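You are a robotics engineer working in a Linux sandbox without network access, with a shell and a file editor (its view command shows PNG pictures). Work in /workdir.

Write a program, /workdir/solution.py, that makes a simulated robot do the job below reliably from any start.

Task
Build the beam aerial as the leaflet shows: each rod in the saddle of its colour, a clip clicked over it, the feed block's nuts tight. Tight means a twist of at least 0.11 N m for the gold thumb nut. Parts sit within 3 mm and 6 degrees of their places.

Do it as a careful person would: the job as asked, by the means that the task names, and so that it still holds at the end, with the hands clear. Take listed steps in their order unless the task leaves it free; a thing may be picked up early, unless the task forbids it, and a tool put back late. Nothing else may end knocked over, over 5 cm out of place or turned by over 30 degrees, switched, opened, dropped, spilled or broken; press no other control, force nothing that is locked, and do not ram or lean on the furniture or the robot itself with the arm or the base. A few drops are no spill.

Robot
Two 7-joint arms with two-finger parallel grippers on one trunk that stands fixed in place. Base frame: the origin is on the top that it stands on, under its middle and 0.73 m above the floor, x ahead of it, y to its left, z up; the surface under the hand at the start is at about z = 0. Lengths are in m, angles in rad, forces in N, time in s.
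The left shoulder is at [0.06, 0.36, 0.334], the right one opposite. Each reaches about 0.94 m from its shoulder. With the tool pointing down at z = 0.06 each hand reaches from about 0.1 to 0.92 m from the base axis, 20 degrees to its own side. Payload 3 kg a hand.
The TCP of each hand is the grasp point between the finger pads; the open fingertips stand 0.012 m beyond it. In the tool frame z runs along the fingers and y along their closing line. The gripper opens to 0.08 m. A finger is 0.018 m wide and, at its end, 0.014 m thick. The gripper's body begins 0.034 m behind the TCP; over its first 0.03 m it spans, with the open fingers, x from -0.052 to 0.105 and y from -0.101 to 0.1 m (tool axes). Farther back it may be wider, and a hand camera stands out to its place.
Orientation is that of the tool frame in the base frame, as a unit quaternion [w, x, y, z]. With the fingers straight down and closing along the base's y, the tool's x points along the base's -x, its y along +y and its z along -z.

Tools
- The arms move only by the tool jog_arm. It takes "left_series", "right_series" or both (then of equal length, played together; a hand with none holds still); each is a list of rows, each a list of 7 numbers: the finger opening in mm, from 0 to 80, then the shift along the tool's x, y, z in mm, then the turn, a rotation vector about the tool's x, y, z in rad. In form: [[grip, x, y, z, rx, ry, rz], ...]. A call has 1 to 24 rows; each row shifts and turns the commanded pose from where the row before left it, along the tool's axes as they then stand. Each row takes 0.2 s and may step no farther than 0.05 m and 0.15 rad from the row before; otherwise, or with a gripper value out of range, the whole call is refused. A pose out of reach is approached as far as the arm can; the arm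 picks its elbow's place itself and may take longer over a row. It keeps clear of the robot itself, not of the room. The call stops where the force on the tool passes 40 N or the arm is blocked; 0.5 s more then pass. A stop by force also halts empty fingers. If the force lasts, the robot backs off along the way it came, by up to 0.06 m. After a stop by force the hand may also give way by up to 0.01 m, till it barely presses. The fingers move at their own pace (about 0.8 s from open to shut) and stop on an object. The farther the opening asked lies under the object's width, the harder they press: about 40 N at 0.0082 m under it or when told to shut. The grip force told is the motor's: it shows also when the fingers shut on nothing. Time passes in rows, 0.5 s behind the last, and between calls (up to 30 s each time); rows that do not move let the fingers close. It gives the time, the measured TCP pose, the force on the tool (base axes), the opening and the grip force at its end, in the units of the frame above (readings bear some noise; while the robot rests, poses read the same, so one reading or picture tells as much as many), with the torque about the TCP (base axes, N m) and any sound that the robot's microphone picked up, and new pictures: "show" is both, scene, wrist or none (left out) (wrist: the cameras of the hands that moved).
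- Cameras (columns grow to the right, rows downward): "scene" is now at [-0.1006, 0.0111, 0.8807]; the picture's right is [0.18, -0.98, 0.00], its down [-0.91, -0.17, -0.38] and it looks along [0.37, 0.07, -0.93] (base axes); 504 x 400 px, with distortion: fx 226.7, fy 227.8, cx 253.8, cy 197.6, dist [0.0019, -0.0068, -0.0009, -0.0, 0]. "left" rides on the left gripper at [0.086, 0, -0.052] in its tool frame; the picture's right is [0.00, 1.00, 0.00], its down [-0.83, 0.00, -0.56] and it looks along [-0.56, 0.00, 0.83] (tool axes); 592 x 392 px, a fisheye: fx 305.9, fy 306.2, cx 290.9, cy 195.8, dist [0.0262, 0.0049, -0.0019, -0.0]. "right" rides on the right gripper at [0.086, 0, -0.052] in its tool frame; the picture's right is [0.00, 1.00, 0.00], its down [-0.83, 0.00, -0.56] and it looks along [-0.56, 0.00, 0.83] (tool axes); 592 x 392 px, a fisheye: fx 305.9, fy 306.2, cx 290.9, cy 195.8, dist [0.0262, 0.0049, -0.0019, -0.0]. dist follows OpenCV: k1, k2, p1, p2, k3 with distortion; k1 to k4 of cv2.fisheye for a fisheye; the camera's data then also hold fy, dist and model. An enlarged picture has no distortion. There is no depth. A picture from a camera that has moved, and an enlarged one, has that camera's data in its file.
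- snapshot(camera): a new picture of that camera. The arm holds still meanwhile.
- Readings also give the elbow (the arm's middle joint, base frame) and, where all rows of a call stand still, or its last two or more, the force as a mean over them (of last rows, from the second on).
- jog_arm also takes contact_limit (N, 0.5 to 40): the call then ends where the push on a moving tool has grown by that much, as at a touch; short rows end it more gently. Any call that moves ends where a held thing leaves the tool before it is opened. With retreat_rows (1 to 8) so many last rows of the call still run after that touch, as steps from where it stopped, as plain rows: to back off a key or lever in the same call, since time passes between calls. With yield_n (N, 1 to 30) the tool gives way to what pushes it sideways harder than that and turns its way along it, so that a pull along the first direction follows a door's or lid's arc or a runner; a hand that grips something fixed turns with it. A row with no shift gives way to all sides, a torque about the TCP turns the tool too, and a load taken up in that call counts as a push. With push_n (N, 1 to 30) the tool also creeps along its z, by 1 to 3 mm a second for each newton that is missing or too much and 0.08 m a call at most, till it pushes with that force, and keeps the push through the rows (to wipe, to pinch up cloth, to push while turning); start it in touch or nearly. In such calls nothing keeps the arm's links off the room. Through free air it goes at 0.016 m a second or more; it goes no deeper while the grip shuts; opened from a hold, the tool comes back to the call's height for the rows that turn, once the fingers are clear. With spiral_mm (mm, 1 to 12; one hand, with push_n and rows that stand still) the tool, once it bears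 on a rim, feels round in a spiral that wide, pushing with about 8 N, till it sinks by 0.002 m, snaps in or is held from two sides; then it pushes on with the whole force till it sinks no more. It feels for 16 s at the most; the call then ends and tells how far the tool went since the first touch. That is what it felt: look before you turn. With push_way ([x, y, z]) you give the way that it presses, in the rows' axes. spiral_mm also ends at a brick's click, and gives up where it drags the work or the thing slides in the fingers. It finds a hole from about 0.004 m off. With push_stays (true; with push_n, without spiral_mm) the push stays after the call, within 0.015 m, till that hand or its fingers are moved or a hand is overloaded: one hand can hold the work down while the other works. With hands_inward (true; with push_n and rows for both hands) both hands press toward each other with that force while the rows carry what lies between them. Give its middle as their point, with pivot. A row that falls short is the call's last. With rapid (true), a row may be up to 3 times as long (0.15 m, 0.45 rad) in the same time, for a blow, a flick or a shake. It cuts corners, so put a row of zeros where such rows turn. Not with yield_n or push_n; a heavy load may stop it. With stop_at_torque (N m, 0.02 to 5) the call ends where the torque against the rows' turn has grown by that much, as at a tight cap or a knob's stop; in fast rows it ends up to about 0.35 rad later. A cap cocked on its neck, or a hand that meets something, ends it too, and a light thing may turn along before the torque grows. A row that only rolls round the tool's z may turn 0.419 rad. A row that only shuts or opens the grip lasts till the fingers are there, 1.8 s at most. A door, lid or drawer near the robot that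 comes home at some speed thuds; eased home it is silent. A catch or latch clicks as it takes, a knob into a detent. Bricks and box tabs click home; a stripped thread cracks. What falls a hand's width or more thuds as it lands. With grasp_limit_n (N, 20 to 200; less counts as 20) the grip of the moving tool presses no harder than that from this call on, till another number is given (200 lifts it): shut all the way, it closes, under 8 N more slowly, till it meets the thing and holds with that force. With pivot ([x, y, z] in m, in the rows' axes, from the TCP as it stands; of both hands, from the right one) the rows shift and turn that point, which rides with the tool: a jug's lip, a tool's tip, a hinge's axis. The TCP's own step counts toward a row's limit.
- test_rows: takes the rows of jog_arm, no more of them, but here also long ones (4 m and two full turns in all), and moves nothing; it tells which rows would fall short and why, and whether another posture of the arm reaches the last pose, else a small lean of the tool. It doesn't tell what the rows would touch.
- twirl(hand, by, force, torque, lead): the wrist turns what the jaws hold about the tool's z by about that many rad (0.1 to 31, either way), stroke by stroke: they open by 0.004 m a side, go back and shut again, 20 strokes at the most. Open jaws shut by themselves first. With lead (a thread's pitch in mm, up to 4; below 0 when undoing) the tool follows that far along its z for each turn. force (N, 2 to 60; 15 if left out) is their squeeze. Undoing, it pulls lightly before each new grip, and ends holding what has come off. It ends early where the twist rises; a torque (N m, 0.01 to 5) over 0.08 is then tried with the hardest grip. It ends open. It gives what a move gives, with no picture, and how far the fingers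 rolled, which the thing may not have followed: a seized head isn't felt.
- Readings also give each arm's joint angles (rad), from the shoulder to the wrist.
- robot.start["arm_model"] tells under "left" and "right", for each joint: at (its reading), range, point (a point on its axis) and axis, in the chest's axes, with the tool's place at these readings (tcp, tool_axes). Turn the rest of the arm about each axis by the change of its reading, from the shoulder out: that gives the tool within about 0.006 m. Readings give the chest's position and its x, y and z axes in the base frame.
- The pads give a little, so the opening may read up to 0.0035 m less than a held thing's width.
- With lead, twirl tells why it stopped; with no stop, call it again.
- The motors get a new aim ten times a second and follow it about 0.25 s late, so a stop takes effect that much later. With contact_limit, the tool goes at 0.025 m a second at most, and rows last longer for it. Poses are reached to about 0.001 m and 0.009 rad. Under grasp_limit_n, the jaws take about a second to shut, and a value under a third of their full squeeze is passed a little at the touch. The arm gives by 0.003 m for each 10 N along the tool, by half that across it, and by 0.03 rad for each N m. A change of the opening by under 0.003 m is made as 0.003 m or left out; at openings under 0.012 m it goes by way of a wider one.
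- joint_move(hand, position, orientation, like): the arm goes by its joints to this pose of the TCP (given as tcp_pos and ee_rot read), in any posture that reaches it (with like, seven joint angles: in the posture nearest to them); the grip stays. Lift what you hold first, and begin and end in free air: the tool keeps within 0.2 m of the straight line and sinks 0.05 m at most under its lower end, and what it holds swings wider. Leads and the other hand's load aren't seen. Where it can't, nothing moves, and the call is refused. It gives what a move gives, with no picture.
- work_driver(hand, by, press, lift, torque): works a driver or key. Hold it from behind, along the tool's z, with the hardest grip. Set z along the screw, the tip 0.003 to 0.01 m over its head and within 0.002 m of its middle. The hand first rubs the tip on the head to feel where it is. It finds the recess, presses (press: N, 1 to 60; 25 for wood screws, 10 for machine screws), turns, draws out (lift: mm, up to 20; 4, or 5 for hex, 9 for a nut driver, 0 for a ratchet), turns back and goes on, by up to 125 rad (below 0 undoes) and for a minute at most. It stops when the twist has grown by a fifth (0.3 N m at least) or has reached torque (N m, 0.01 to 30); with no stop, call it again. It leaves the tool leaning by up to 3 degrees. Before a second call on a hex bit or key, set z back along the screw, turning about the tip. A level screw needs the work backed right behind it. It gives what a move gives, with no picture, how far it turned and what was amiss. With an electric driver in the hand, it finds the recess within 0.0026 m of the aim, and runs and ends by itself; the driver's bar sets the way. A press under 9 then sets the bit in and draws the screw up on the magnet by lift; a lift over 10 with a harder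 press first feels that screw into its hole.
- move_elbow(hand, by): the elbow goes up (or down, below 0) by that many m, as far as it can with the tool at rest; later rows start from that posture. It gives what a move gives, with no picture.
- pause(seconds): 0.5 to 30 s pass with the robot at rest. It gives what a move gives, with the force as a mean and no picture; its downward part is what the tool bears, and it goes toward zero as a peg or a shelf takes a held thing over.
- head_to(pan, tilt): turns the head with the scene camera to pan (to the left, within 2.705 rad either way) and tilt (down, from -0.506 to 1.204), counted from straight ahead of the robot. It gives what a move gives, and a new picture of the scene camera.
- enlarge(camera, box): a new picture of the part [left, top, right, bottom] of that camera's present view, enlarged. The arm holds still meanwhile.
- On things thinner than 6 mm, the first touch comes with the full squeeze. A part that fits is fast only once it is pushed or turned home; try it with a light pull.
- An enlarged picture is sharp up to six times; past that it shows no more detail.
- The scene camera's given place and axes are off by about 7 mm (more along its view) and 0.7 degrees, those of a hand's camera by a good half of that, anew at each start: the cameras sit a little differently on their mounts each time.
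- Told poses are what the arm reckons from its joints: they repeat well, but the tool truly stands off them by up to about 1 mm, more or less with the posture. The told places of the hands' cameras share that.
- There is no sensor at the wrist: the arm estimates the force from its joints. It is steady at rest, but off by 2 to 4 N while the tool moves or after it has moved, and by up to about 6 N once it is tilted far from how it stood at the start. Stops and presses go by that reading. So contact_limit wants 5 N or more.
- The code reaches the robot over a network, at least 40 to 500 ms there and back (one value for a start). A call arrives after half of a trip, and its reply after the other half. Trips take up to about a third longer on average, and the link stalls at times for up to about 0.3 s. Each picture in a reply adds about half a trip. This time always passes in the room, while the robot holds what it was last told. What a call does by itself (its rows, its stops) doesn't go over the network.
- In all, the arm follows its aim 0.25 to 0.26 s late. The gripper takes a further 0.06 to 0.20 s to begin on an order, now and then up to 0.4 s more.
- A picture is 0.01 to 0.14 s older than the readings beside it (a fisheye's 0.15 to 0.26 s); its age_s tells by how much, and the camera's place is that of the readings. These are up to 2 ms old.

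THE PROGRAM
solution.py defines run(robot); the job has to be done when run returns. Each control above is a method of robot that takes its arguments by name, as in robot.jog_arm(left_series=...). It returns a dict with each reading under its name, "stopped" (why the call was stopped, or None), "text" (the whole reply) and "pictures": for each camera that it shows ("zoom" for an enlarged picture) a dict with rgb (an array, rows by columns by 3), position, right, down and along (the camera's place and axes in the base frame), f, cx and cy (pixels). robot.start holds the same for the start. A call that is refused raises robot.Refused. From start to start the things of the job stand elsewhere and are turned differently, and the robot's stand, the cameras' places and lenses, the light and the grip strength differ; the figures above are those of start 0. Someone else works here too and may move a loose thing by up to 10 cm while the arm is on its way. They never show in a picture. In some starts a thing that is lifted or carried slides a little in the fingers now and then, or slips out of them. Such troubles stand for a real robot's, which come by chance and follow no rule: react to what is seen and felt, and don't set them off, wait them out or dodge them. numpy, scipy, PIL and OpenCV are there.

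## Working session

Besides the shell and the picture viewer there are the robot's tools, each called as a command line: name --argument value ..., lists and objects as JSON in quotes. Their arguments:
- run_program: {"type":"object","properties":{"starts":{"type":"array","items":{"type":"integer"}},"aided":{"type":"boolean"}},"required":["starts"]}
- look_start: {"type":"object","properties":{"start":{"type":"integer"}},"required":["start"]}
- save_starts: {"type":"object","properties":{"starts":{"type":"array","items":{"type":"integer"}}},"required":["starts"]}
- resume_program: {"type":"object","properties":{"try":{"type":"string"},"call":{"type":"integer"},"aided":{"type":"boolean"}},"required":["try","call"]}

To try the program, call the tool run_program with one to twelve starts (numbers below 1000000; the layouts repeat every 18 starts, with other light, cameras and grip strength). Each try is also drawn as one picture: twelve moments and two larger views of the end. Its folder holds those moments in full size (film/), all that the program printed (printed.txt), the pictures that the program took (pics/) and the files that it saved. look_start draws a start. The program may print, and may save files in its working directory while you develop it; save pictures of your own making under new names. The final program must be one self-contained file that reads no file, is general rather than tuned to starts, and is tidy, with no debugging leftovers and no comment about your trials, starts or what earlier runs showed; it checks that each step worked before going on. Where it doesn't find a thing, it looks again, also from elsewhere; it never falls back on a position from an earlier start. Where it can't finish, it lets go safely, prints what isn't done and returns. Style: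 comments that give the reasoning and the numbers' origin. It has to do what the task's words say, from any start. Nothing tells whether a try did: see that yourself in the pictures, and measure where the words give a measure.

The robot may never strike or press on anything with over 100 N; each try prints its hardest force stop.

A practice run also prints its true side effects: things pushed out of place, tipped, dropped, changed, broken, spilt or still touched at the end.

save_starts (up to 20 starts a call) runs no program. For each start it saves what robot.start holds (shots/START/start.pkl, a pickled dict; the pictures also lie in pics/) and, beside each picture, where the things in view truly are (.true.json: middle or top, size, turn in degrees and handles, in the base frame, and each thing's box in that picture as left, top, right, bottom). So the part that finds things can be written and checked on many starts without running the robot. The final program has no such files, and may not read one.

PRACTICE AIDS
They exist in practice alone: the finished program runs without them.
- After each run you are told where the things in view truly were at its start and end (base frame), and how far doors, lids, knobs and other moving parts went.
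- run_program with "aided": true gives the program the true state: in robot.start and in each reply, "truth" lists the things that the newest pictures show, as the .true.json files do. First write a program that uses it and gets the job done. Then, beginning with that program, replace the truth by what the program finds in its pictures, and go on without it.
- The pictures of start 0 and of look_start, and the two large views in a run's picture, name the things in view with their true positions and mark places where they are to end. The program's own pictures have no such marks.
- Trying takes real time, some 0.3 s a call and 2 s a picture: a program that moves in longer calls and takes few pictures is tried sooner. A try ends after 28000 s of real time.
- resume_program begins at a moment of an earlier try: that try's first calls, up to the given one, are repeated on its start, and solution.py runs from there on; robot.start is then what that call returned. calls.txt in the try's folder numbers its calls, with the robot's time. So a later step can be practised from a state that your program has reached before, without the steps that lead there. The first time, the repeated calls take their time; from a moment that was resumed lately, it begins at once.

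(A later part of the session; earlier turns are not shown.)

View /workdir/tmp/e3.png

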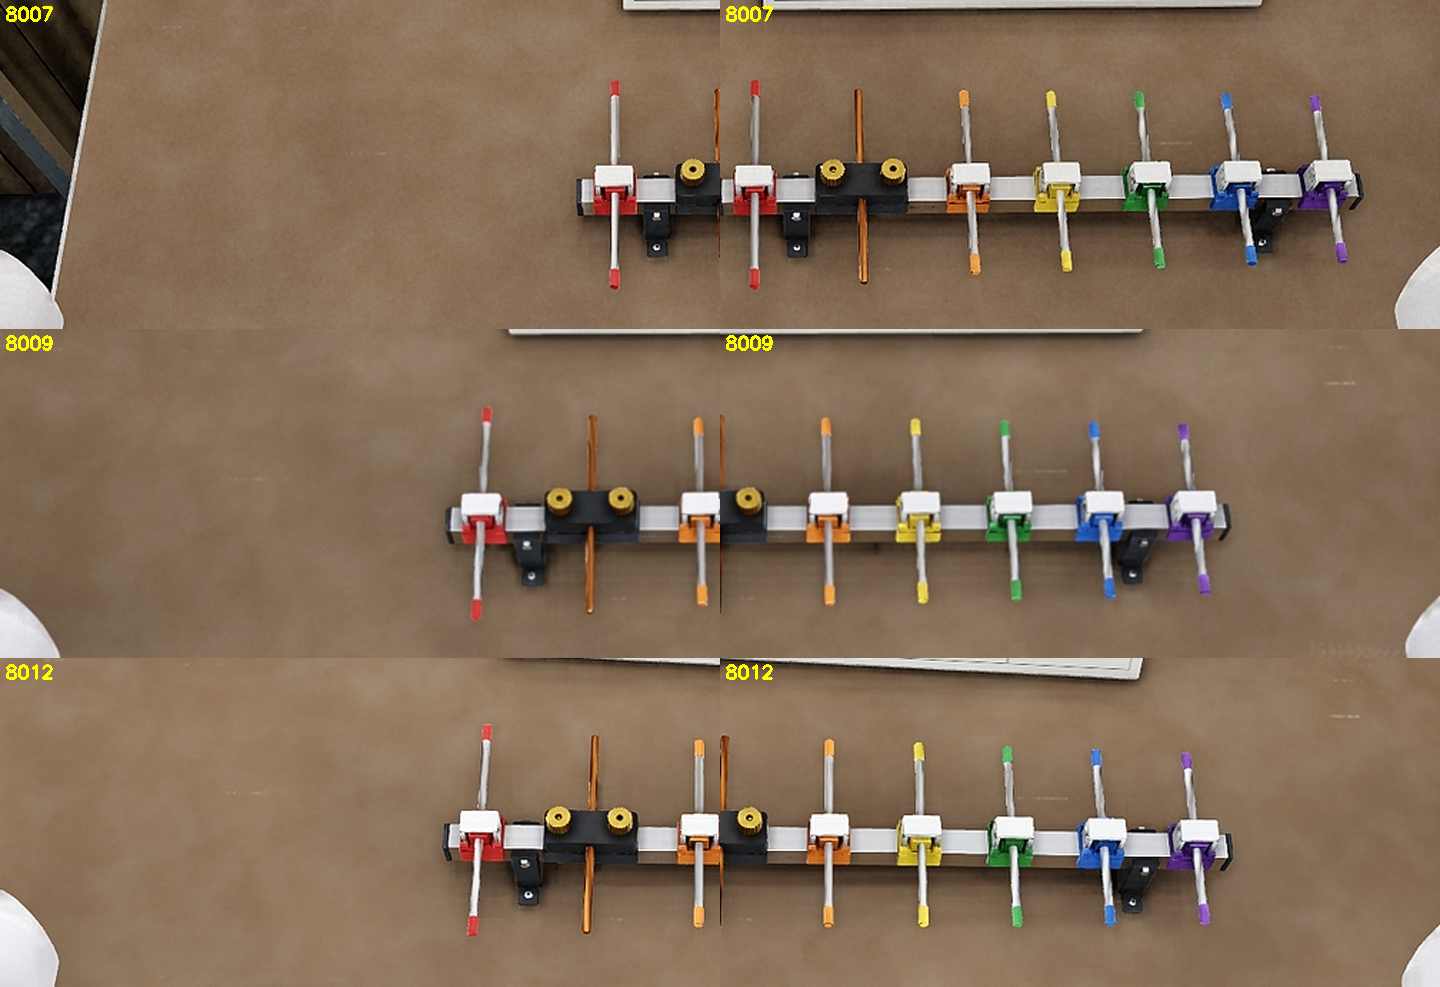

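View /workdir/runs/047_start8012/film.png

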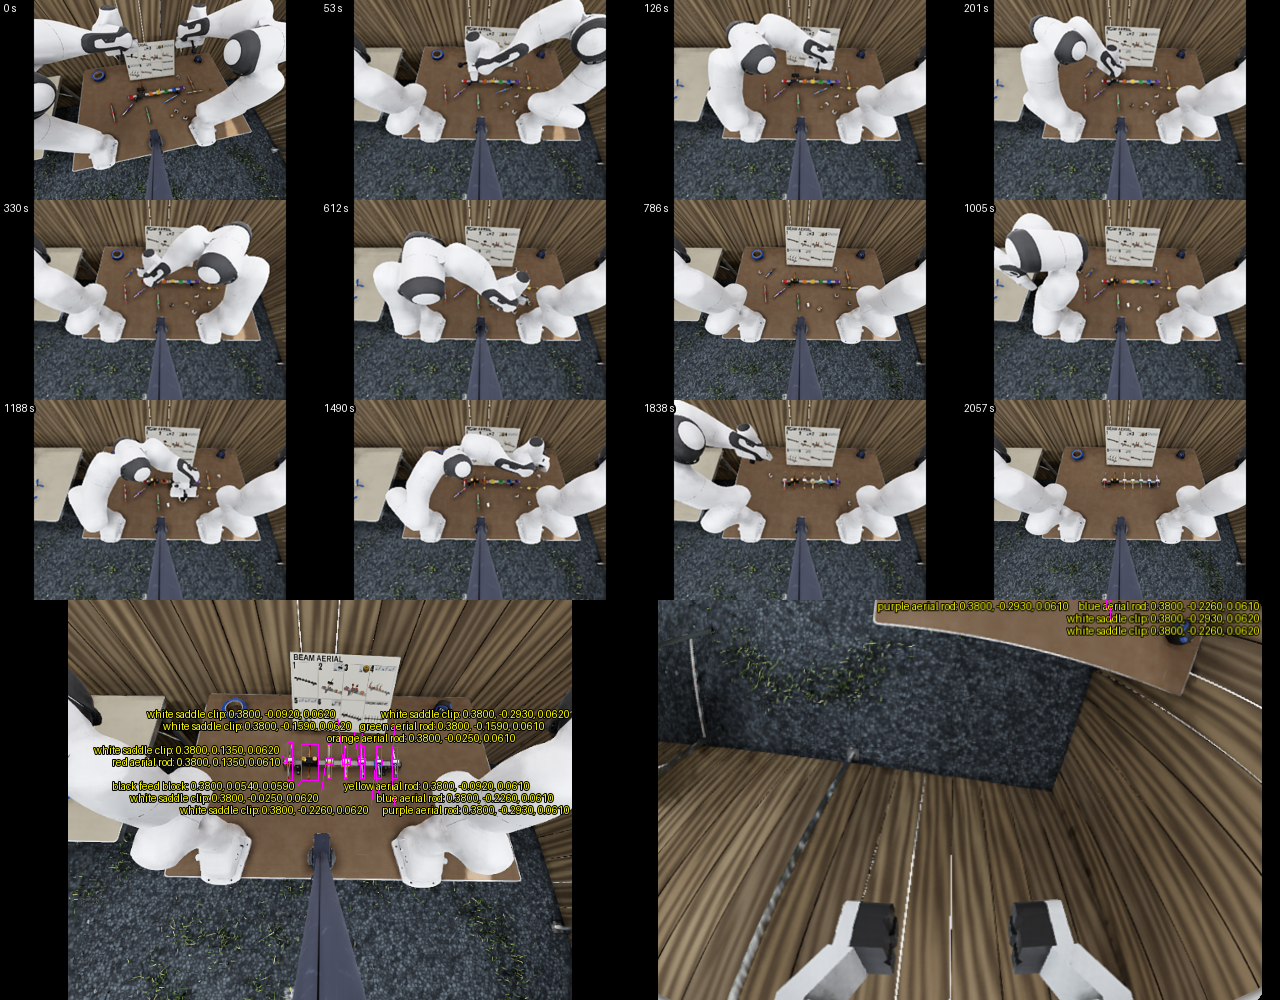

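```bash
cd /workdir; sed -n 2255,2740p solution.py
```

```text
            finds = (1.5 * (share - 0.47), T), identify(survey, kind, expected[:3, 3], 0.014, expected)
            worth, T = max(finds, key=lambda found: found[0])
        if worth < 0.8 * SURE:
            self.strike_off(part)
            raise Setback(f"the {kind} part isn't where it was seen")
        part.pose = T

    def check_rods(self):
        """A last look from the head. A knock to the aerial would show at its long rods, and one that is out
        of its place no longer counts as built: by the 6 degrees allowed, or by the 3 mm allowed and the 3 mm
        (about a pixel) that the head can be out by from this far."""
        room = self.room
        self.turn_head(0, 1.2)
        view = self.mosaic()
        boom = fit(view, SHAPES["boom"], room.boom, level_spread(4 * MM, DEG), blockers=room.solids()[:-2])[0]
        for rod in [part for part in room.parts if part.seat and part.kind in COLOURS]:
            should = boom @ rod.seat.pose
            T, share = fit(view, SHAPES[rod.kind], should, level_spread(4 * MM, 12 * DEG),
                           blockers=room.solids(rod))
            distance, angle = apart(T, should)
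            if share < 0.4 or distance > 6 * MM or angle > 6 * DEG:
                rod.seat = None

    def strike_off(self, part):
        self.room.parts.remove(part)
        self.phantoms.append((part.kind, part.pose[:3, 3]))


# ----------------------------------------------------------------------------------------
# The job.
# ----------------------------------------------------------------------------------------

TOUCH = 6  # N; the force reading wanders by up to 4 N while the tool moves
# How high a part is held over its seat for a look: 8 mm or more over the studs or walls.
LOOK_LIFT = {"block": 0.034, "nut": 0.022, "clip": 0.024, **dict.fromkeys(COLOURS, 0.02)}
# How far over its seat a part comes to rest by itself: a nut on the thread, a clip on its catches.
FIRST_TOUCH = {"block": 0.0, "nut": 5.3 * MM, "clip": 1 * MM, **dict.fromkeys(COLOURS, 0.0)}
PITCH = 0.8  # mm; the studs are M5
TWIST = 0.16  # N m; the 0.11 asked for, and a margin for the wrist's estimate


def pose_error(kind, A, B):
    """The distance and angle between two poses of a part; a nut's turn doesn't count."""
    distance, angle = apart(A, B)
    return distance, np.arccos(min(1.0, A[:3, 2] @ B[:3, 2])) if kind == "nut" else angle


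class Job:
    def __init__(self, robot):
        self.robot = robot
        chest = pose(robot.start["chest position"], np.array(robot.start["chest axes"]).T)
        self.room = Room({hand: Chain(robot.start["arm_model"][hand], chest) for hand in HANDS})
        self.arms = [Arm(robot, hand, self.room) for hand in HANDS]
        self.arms[0].other, self.arms[1].other = self.arms[::-1]
        self.sight = Sight(robot, self.room, self.arms)
        self.failures = []  # the arm and the tool's pose, wherever one didn't get through
        self.shifted = []  # the seat and the part, whenever one was moved aside to get at another
        self.last_place = None  # where a part that goes missing was last
        self.known = 0  # how many parts were known after the latest search

    def prepare(self):
        """Gets the arms out of the way, calibrates the cameras and finds the parts."""
        self.sight.find_fixtures()
        for arm in self.arms:
            arm.choose_park()
        self.park()
        self.sight.turn_head(0, 1.2)
        self.sight.find_fixtures()
        for arm in self.arms:
            self.sight.calibrate_hand(arm)
        mean = (self.arms[0].boom + self.arms[1].boom) / 2
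        self.room.boom = pose(mean[:3, 3] * [1, 1, 0], bearing(mean[:3, 0]) * UP)
        self.sight.search(self.sight.all_found)
        self.known = len(self.room.parts)

    def park(self):
        """The arm that is farther out to its side goes first, to make way for the other."""
        for arm in sorted(self.arms, key=lambda arm: -arm.tcp[1, 3] * arm.chain.shoulder[1]):
            arm.retire()

    # Choosing the next move.

    def barred(self, arm, T):
        gaps = [apart(T, tried) for other, tried in self.failures if other is arm]
        return sum(distance < 0.012 and angle < 10 * DEG for distance, angle in gaps) >= 2

    def planner(self, part, seat=None):
        seat = seat or part.seat or next(
            seat for seat in SEATS if seat.kind == part.kind and not self.room.built(seat))
        return Planner(self.room, self.arms, self.sight.bench, self.barred, part, seat)

    def move_towards(self, seat, parts):
        """The move that gets one of the parts farthest on its way to the seat."""
        goal = self.room.boom @ seat.pose
        # One that lies on the seat already leaves no room there for another.
        parts = [part for part in parts if norm((part.pose - goal)[:3, 3]) < 0.012] or parts
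        parts = sorted(parts, key=lambda part: (-round(part.pose[2, 2]), norm((part.pose - goal)[:3, 3])))
        planners = [self.planner(part, seat) for part in parts]
        ways = Planner.fitting_move, Planner.tipping_move, Planner.clearing_move
        return next(filter(None, (way(planner) for way, planner in itertools.product(ways, planners))), None)

    def forget(self, near=None):
        """Strikes loose parts off the list so that they are looked for anew: all, or those within
        the hand's reach of one."""
        for part in self.room.loose():
            if near is None or norm((part.pose - near.pose)[:3, 3]) < 0.1:
                self.room.parts.remove(part)

    def find_lost(self):
        """Looks for parts that have gone missing at once, since they may lie in a hand's way."""
        if len(self.room.parts) < self.known:
            self.sight.search(lambda: len(self.room.parts) >= self.known, self.last_place)
        self.known = len(self.room.parts)

    def move_aside(self, part):
        """Moves a part to open bench, upright if that can be done in the same go. Tells whether
        there was a way to."""
        def plan():
            planner = self.planner(part)
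            return planner.tipping_move() or planner.clearing_move()

        return self.attempt(plan) or self.rake_out(part)

    def rake_out(self, target):
        """Sweeps a hemmed-in part out with a rod: with a loose one if there is any, or else with
        the last that has no clip on yet. Tells whether there was a way to."""
        room = self.room
        if aloft(target.kind, target.pose) or room.leeway(target.pose[:3, 3]) > 0.08:
            return False
        unclipped = [room.built(seat.needs) for seat in SEATS[::-1]
                     if seat.kind == "clip" and not room.built(seat)]
        rods = [part for part in room.loose() + unclipped
                if part and part.kind in COLOURS and part is not target]
        return any(self.attempt(lambda: self.planner(rod).raking_move(target)) for rod in rods[:4])

    def attempt(self, plan, seat=None):
        """Carries out the move that plan() gives, and tells whether there was one."""
        move = plan()
        if move:
            self.carry_out(move, plan, seat)
        return bool(move)

    def clear_the_way(self, seat):
        """Moves out one part that the growing aerial would shut in. Tells whether there was one."""
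        for part in self.room.loose():
            if part.kind != seat.kind and part.tries < 2:
                part.tries += 1
                if self.planner(part).gets_shut_in() and self.move_aside(part):
                    return True
                part.tries = 2
        return False

    def advance(self, seat):
        """Makes one move for the seat's sake."""
        room = self.room
        if not room.loose(seat.kind):
            self.sight.search(lambda: room.loose(seat.kind))
        if not room.loose(seat.kind):
            self.forget()  # It may have been taken for another part, or for a phantom.
            self.sight.phantoms.clear()
            raise Setback("the part isn't to be found", 4)
        move = self.move_towards(seat, room.loose(seat.kind))
        if move:
            return self.carry_out(move, lambda: self.move_towards(seat, [move.part]), seat)
        wanted = cKDTree(np.vstack([carry(part.pose, SKINS[part.kind]) for part in room.loose(seat.kind)]))
        others = [(wanted.query(carry(part.pose, SKINS[part.kind]))[0].min(), part)
                  for part in room.loose() if part.kind != seat.kind]
        for distance, part in sorted(others, key=lambda pair: pair[0]):
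            if distance < 0.12 and (seat, part) not in self.shifted:
                self.shifted.append((seat, part))
                if self.move_aside(part):
                    return
        if any(self.rake_out(part) for part in room.loose(seat.kind)):
            return
        self.failures.clear()
        for part in room.loose(seat.kind):
            self.last_place = part.pose[:3, 3]
            self.sight.strike_off(part)
        raise Setback("neither hand can get at the part", 3)

    # Carrying a move out.

    def carry_out(self, move, replan, seat):
        """Looks at the part from above it, plans anew from that, and moves it."""
        part = move.part
        self.last_place = part.pose[:3, 3]
        for _ in range(3):
            arm = move.arm
            try:
                arm.travel(move.joints)
                self.sight.examine(arm, part)
            except Setback:
                self.failures += [(arm, move.grasp.tool)] * (1 if arm.is_near(move.way_in[-1]) else 2)
                raise
            move = replan()
            if not move:
                raise Setback("seen from close by, the part lies too awkwardly")
            arm = move.arm
            if arm.is_near(move.way_in[-1]) and np.abs(arm.joints - move.joints).max() < 0.6:
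                break
        else:
            arm.travel(move.joints)
        self.take_hold(move)
        if part.kind == "nut" and aloft("nut", part.pose):  # It has caught on its thread and won't lift off.
            return self.fasten(arm, seat, move.seated)
        self.lift(move)
        over_origin = arm.joints
        try:
            if move.sweep:
                self.rake(arm, move.sweep)
            arm.travel(move.next_joints)
            if move.seated is None:
                self.set_down(arm, move.way_down, move.way_off, move.rest, move.grasp.opening)
            else:
                self.lower_into_seat(arm, seat, move.seated)
                self.fasten(arm, seat, move.seated)
        except Setback:
            self.last_place = arm.tcp[:3, 3]
            if arm.load:
                self.failures.append((arm, move.way_down[0] if move.seated is None else
                                      self.room.boom @ move.seated @ inverse(move.grasp.grip)))
                arm.travel(over_origin)
                self.set_down(arm, move.way_out, move.way_in, move.grasp.gripped, move.grasp.opening)
            elif move.seated is not None and part not in self.room.parts:
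                over_seat = shift(z=FIRST_TOUCH[part.kind]) @ arm.boom @ move.seated
                if norm((arm.tcp @ arm.grip - over_seat)[:2, 3]) < 0.005:  # It may have fallen onto it.
                    self.room.parts.append(Part(part.kind, over_seat))
            raise

    def rake(self, arm, sweep):
        """Wherever the sweep ends, its target has to be looked for afterwards."""
        arm.travel(sweep.joints)
        self.room.parts.remove(sweep.target)
        self.last_place = sweep.end
        passed = [*sweep.way_in[::-1], DIP @ sweep.arc[0], *sweep.arc]
        arm.go(*passed, step=0.012, contact_limit=TOUCH + 4)
        if arm.arrived:
            arm.go(*sweep.way_out, step=0.02)
            return
        self.failures += [(arm, sweep.arc[0])] * 2
        reached = np.argmin([norm((arm.tcp - T)[:3, 3]) for T in passed])
        arm.go(*passed[:max(1, reached)][::-1], step=0.012)

    def descend(self, arm, way):
        """Goes down a way: briskly while the hand is 12 mm clear of everything, and then
        feeling for a touch. Gives the distance by which it fell short."""
        way = [arm.aim, *way[::-1]]
        steps = [T for A, B in zip(way, way[1:]) for T in between(A, B, 0.012, 0.1)]
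        cloud = self.room.cloud(arm.load)

        def clear(T):
            points = carry(T, arm.outline())
            return points[:, 2].min() > 0.014 and cloud.query(points)[0].min() > 0.012 and hand_gap(
                T, max(arm.width, arm.opening), cloud.data[cloud.query_ball_point(T[:3, 3], 0.17)]) > 0.012

        brisk = len(list(itertools.takewhile(clear, steps[:-1])))
        if brisk:
            arm.go(*steps[:brisk - 1][1::2], steps[brisk - 1])
        if arm.arrived:
            arm.go(*steps[brisk:], step=0.012, contact_limit=TOUCH + 2)
        return norm((arm.tcp - steps[-1])[:3, 3])

    def withdraw(self, arm, way):
        """Goes up a way from wherever the tool is on it."""
        arm.go(*[T for T in way[1:-1] if T[2, 3] > arm.tcp[2, 3]], way[-1], step=0.02)

    def take_hold(self, move):
        arm, part, grasp = move.arm, move.part, move.grasp
        self.sight.glimpses.clear()
        arm.sounds = ""
        arm.jaws(grasp.opening)
        if self.descend(arm, move.way_in) > 3 * MM:
            # A touch means that things lie otherwise than thought; without one, it is the arm
            # that can't get there.
            self.failures += [(arm, grasp.tool)] * (1 if arm.stopped else 2)
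            if arm.stopped:
                self.forget(near=part)
            self.withdraw(arm, move.way_in)
            raise Setback("the hand didn't get down to the part")
        arm.jaws(0)
        # The pads give by up to 3.5 mm. Any hold will do just to move the part.
        exact = move.seated is not None or grasp.down is not grasp.tool
        if arm.width < 2 * MM or (exact and not -3.5 * MM < arm.width - grasp.width < 1.5 * MM):
            self.failures.append((arm, grasp.tool))
            arm.jaws(min(0.08, max(grasp.opening, arm.width + 4 * MM)))
            self.withdraw(arm, move.way_in)
            raise Setback("the jaws didn't shut on the part as they should")
        arm.load, arm.grip = part, inverse(arm.tcp) @ grasp.gripped
        part.held, part.seat = True, None
        arm.grip[1, 3] = grasp.grip[1, 3]  # The jaws centre the part.

    def lift(self, move):
        arm, grasp, (low, out, high) = move.arm, move.grasp, move.way_out
        if np.abs(out - low).max() > 1e-6:
            arm.go(low, out, step=0.01, contact_limit=TOUCH + 4)
            if not arm.arrived:
                self.failures += [(arm, grasp.tool)] * 2
                self.release(arm, arm.tcp @ arm.grip, grasp.opening)
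                arm.rise()
                raise Setback("the part caught on something")
        arm.go(high, step=0.02)
        arm.rise()

    def release(self, arm, T, opening):
        part, arm.load = arm.load, None
        part.held, part.pose = False, T
        arm.jaws(opening)
        return part

    def set_down(self, arm, way_down, way_off, rest, opening):
        """Lets go only once the bench is felt. The last of the way is slow, or it would knock."""
        short = self.descend(arm, [shift(z=3 * MM) @ way_down[0], *way_down[1:]])
        if short > 6 * MM and not arm.stopped:
            raise Setback("the hand didn't get down to the bench")
        if arm.arrived:
            arm.go(shift(z=-12 * MM) @ arm.aim, step=1.2 * MM, contact_limit=TOUCH)
        if arm.arrived:
            raise Setback("there is no bench under the part")
        part = self.release(arm, rest, opening)
        part.tries = 2
        part.halts.append(rest[:3, 3])
        self.withdraw(arm, way_off)

    # Building a part in.

    def look_at_seat(self, arm, seat, *poses):
        """An enlarged picture of the seat and of its part at these poses, and the boom's pose
        in it. Errors of the camera and the arm then cancel between the boom and the part."""
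        corners = CORNERS[seat.kind].clip(-0.045, 0.045)
        deck = carry(arm.boom @ seat.pose, [(x, y, -0.012) for x in (-0.03, 0.03) for y in (-0.02, 0.02)])
        view = arm.look(np.vstack([deck] + [carry(T, 1.15 * corners) for T in poses]))
        blockers = self.room.solids()[:-2] + arm.solids() + [(SHAPES[seat.kind], poses[0])]
        T, share = fit(view, SHAPES["boom"], arm.boom, [2.5 * MM, 2.5 * MM, 0.8 * MM, 0, 0, 0.5 * DEG],
                       blockers=blockers)
        return view, T if share > 0.35 else arm.boom

    def measure_grip(self, arm, view, planned):
        """Finds the held part in the picture. It may have slid or turned between the pads."""
        kind, axes, blockers = arm.load.kind, arm.tcp[:3, :3], arm.solids()
        near = [2.5 * MM, 1.5 * MM, 0.8 * MM, 1 * DEG, 3 * DEG, 1 * DEG * (kind != "nut")]
        T, share = fit(view, SHAPES[kind], arm.tcp @ arm.grip, near, axes, blockers)
        slid = arm.tcp @ arm.grip
        for spread in ([10 * MM, 1.5 * MM, 8 * MM, 0, 20 * DEG, 0], near):
            slid, slid_share = fit(view, SHAPES[kind], slid, spread, axes, blockers)
        if slid_share > share + 0.05:
            T, share = slid, slid_share
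        arm.grip = inverse(arm.tcp) @ T
        if share < 0.45 or arm.grip[:3, 2] @ planned[:3, 2] < np.cos(14 * DEG):
            raise Setback("the part sits badly in the fingers")

    def in_place(self, arm, view, part, boom):
        """Checks in the picture that a built part sits well within the 3 mm and 6 degrees that are
        allowed. If it doesn't, it has to be looked for anew."""
        kind, should = part.kind, boom @ inverse(self.room.boom) @ part.pose
        blockers = self.room.solids(part) + arm.solids()
        blockers += [(SHAPES[arm.load.kind], arm.tcp @ arm.grip)] if arm.load else []
        T, share = refit(view, kind, should, blockers)
        distance, angle = pose_error(kind, T, should)
        if share < 0.4 or distance > 2.5 * MM or angle > 5 * DEG:
            self.room.parts.remove(part)
            raise Setback(f"the {part.seat.name} isn't in its place")

    def align(self, arm, seat, seated):
        """Holds the part over its seat and corrects that by sight. Gives the tool's pose with the
        part home."""
        goal, planned = arm.boom @ seated @ inverse(arm.grip), arm.grip
        for _ in range(4):
            arm.go(shift(z=LOOK_LIFT[seat.kind]) @ goal, step=0.012, contact_limit=TOUCH + 2)
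            view, boom = self.look_at_seat(arm, seat, arm.tcp @ arm.grip)
            self.measure_grip(arm, view, planned)
            if seat.kind == "clip":
                self.in_place(arm, view, self.room.built(seat.needs), boom)
            before, goal = goal, boom @ seated @ inverse(arm.grip)
            distance, angle = apart(before, goal)
            if distance < 2.5 * MM and angle < 2.5 * DEG:
                return goal
        raise Setback("the part doesn't keep still in the fingers")

    def lower_into_seat(self, arm, seat, seated):
        """Lowers the part till it bears on its seat; if it lands on a rim, feels round for the way in."""
        for attempt in range(3):
            goal = self.align(arm, seat, seated)
            # The tool stands a little off its aim, and keeps doing so on the way down.
            aim = pose((arm.aim - arm.tcp)[:3, 3]) @ goal
            touch = FIRST_TOUCH[seat.kind]
            arm.go(shift(z=LOOK_LIFT[seat.kind] - 2 * MM) @ aim, shift(z=touch - 4 * MM) @ aim,
                   step=2 * MM, contact_limit=TOUCH)
            height = (arm.tcp - goal)[2, 3] - touch
            if height > 2 * MM and attempt:
                height = (arm.press(10, spiral_mm=3) - goal)[2, 3] - touch
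            if height < 2 * MM:
                return goal
            arm.go(shift(z=LOOK_LIFT[seat.kind] - height - touch) @ arm.aim, step=0.01)
        raise Setback("the part doesn't go into its seat")

    def click(self, arm):
        """Push fits take up to 30 N. This one may have snapped at the first touch already."""
        for force in (16, 23, 30):
            arm.press(force)
            if "snap" in arm.sounds.split("pop")[-1]:
                return
        raise Setback("the clip doesn't click")

    def tighten(self, arm, seated):
        """Turns the nut till the twist is reached, and tells whether it was. The thread is 5.3 mm
        long, which is 42 rad. The tool creeps by up to 0.6 mm for each rad and would slip off the
        nut; so it is put back onto it every 8 rad."""
        start, opening = arm.tcp, arm.width + PLAY
        thread = (start @ arm.grip - arm.boom @ seated)[2, 3]
        for rolled in range(8, 80, 8):
            reply = arm.note(self.robot.twirl(hand=arm.hand, by=8, force=25, torque=TWIST, lead=PITCH))
            arm.aim = arm.tcp
            if "torque asked for" in reply["text"]:
                return True
            if arm.width < opening - 4 * MM:
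                arm.jaws(opening)
            upright = pose(turn=np.cross(arm.tcp[:3, 2], start[:3, 2])) @ arm.tcp
            depth = min(thread, rolled / (2 * np.pi) * PITCH * MM)
            arm.go(pose(start[:3, 3] - depth * UP, upright[:3, :3]), step=2 * MM, opening=opening,
                   contact_limit=TOUCH)
        return False

    def fasten(self, arm, seat, seated):
        """Clicks or screws a part that is on its seat home, lets go, and checks it."""
        opening, fast = arm.width + PLAY, True
        if seat.kind == "clip":
            self.click(arm)
        if seat.kind == "nut":
            part, arm.load = arm.load, None
            fast = self.tighten(arm, seated)
            arm.load = part
        part = self.release(arm, self.room.boom @ seated, opening)
        part.seat = seat
        arm.go(shift(z=0.045) @ arm.aim, step=0.015)
        view, boom = self.look_at_seat(arm, seat, arm.boom @ seated)
        self.in_place(arm, view, part, boom)
        if not fast:
            part.seat = None
            raise Setback("the nut doesn't get tight")

    # The whole.

    def empty_hands(self):
        """As a last resort, sets down what a hand still holds on whatever is under it."""
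        for arm in self.arms:
            if arm.load:
                arm.go(shift(z=-arm.tcp[2, 3]) @ arm.aim, step=0.012, contact_limit=TOUCH)
                self.last_place = arm.tcp[:3, 3]
                self.room.parts.remove(self.release(arm, arm.tcp @ arm.grip, min(0.08, arm.width + PLAY)))
                arm.rise()

    def build(self):
        """Works through the leaflet in its order, and goes back to a step that has come undone."""
        trouble = dict.fromkeys(SEATS, 0.0)
        while seat := next((seat for seat in SEATS if not self.room.built(seat)), None):
            if trouble[seat] > 22:
                raise Setback(f"the {seat.name} can't be built in")
            trouble[seat] += 0.25  # so that no step can go on for ever
            try:
                self.empty_hands()
                self.find_lost()
                if not self.clear_the_way(seat):
                    self.advance(seat)
            except Setback as setback:
                print(f"{seat.name}: {setback}")
                trouble[seat] += setback.weight

    def assemble(self):
        self.prepare()
        self.build()
        self.park()
        self.sight.check_rods()


def run(robot):
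    job = Job(robot)
    for stage in (job.assemble, job.empty_hands, job.park):
        try:
            stage()
        except Exception as trouble:  # Whatever it is, the hands still have to let go and get clear.
            print(f"Stopped: {trouble}")
    undone = [seat.name for seat in SEATS if not job.room.built(seat)]
    print("Not done: " + ", ".join(undone) if undone else "The aerial is built.")
```

```bash
cd /workdir; sed -n 1318,1356p solution.py; cat runs/047_start8011/pics/$(ls runs/047_start8011/pics | grep json | sed -n 40p) | head -c 700; echo; cat tmp/mk.sh; cat tmp/final.sh; grep -l -i "force on the tool\|stopped" runs/0[34]*/out.txt 2>/dev/null | tail -20
```

```text
            self.go(raised(self.aim, self.outline()))

    def go(self, *poses, step=0.035, opening=None, still=0, **more):
        """Jogs through the poses, then stands for some rows. Gives the reply; self.arrived
        tells whether the tool got there."""
        if opening is not None:
            self.opening = opening
        moves = []
        for goal in poses:
            for T in between(self.aim, goal, step, 0.12):
                move = inverse(self.aim) @ T
                moves.append([*move[:3, 3] / MM, *rotvec(move)])
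                self.aim = T
        rows = [[float(v) for v in (self.opening / MM, *move)] for move in moves + [[0] * 6] * still]
        for first in range(0, len(rows), 24):  # A call takes 24 rows at the most.
            reply = self.note(self.robot.jog_arm(
                **{self.hand + "_series": rows[first:first + 24]}, **more))
            if reply["stopped"]:
                break
        distance, angle = apart(self.aim, self.tcp)
        self.stopped = reply["stopped"]
        self.arrived = not self.stopped and distance < 2.5 * MM and angle < 1.5 * DEG
        if not self.arrived:
            self.aim = self.tcp  # Rows go on from where the arm stopped.
        self.check_load()
        return reply

    def press(self, force, **more):
        """Pushes straight down and eases off again. Gives the tool's pose under the push."""
        self.go(still=8, push_n=force, push_way=(-self.aim[2, :3]).tolist(), **more)
        pressed = self.tcp
        if not self.stopped:  # A stop has taken the push off already.
            # The arm gives by 0.3 mm to the N, so its aim has gone that much deeper than the tool.
            self.aim = shift(z=-0.3 * MM * force) @ pressed
            self.go(shift(z=-0.5 * MM) @ pressed, step=3 * MM)
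        self.aim = self.tcp
        return pressed

    def jaws(self, opening):
{"position": [0.2645, 0.0744, 0.1649], "right": [-0.0098, 1.0, 0.0033], "down": [0.9374, 0.008, 0.348], "along": [0.348, 0.0065, -0.9375], "f": 593.1, "cx": 300.9, "cy": 120.0, "age_s": 0.177}
#!/bin/sh
# usage: mk.sh extra files...  -> solution.py
cd /workdir; cat src/*.py "$@" > solution.py; python3 -c "import ast;ast.parse(open('solution.py').read())" && wc -l solution.py
#!/bin/sh
# The final build: src without the practice prints.
cd /workdir; cat src/*.py | grep -vP '^\s*print\("(?!Not done)' > solution.py; python3 -c "import ast;ast.parse(open('solution.py').read())" && wc -l solution.py; grep -n 'print(' solution.py
runs/040_start3023/out.txt
runs/041_start3015/out.txt
runs/041_start3019/out.txt
runs/041_start4000/out.txt
runs/041_start4001/out.txt
runs/041_start4002/out.txt
runs/041_start4003/out.txt
runs/041_start4004/out.txt
runs/041_start4005/out.txt
runs/041_start4006/out.txt
runs/041_start4007/out.txt
runs/041_start4008/out.txt
runs/041_start4009/out.txt
runs/044_start5001/out.txt
runs/044_start6003/out.txt
runs/044_start6005/out.txt
runs/044_start6011/out.txt
runs/045_start5001/out.txt
runs/045_start6005/out.txt
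runs/045_start6011/out.txt
```

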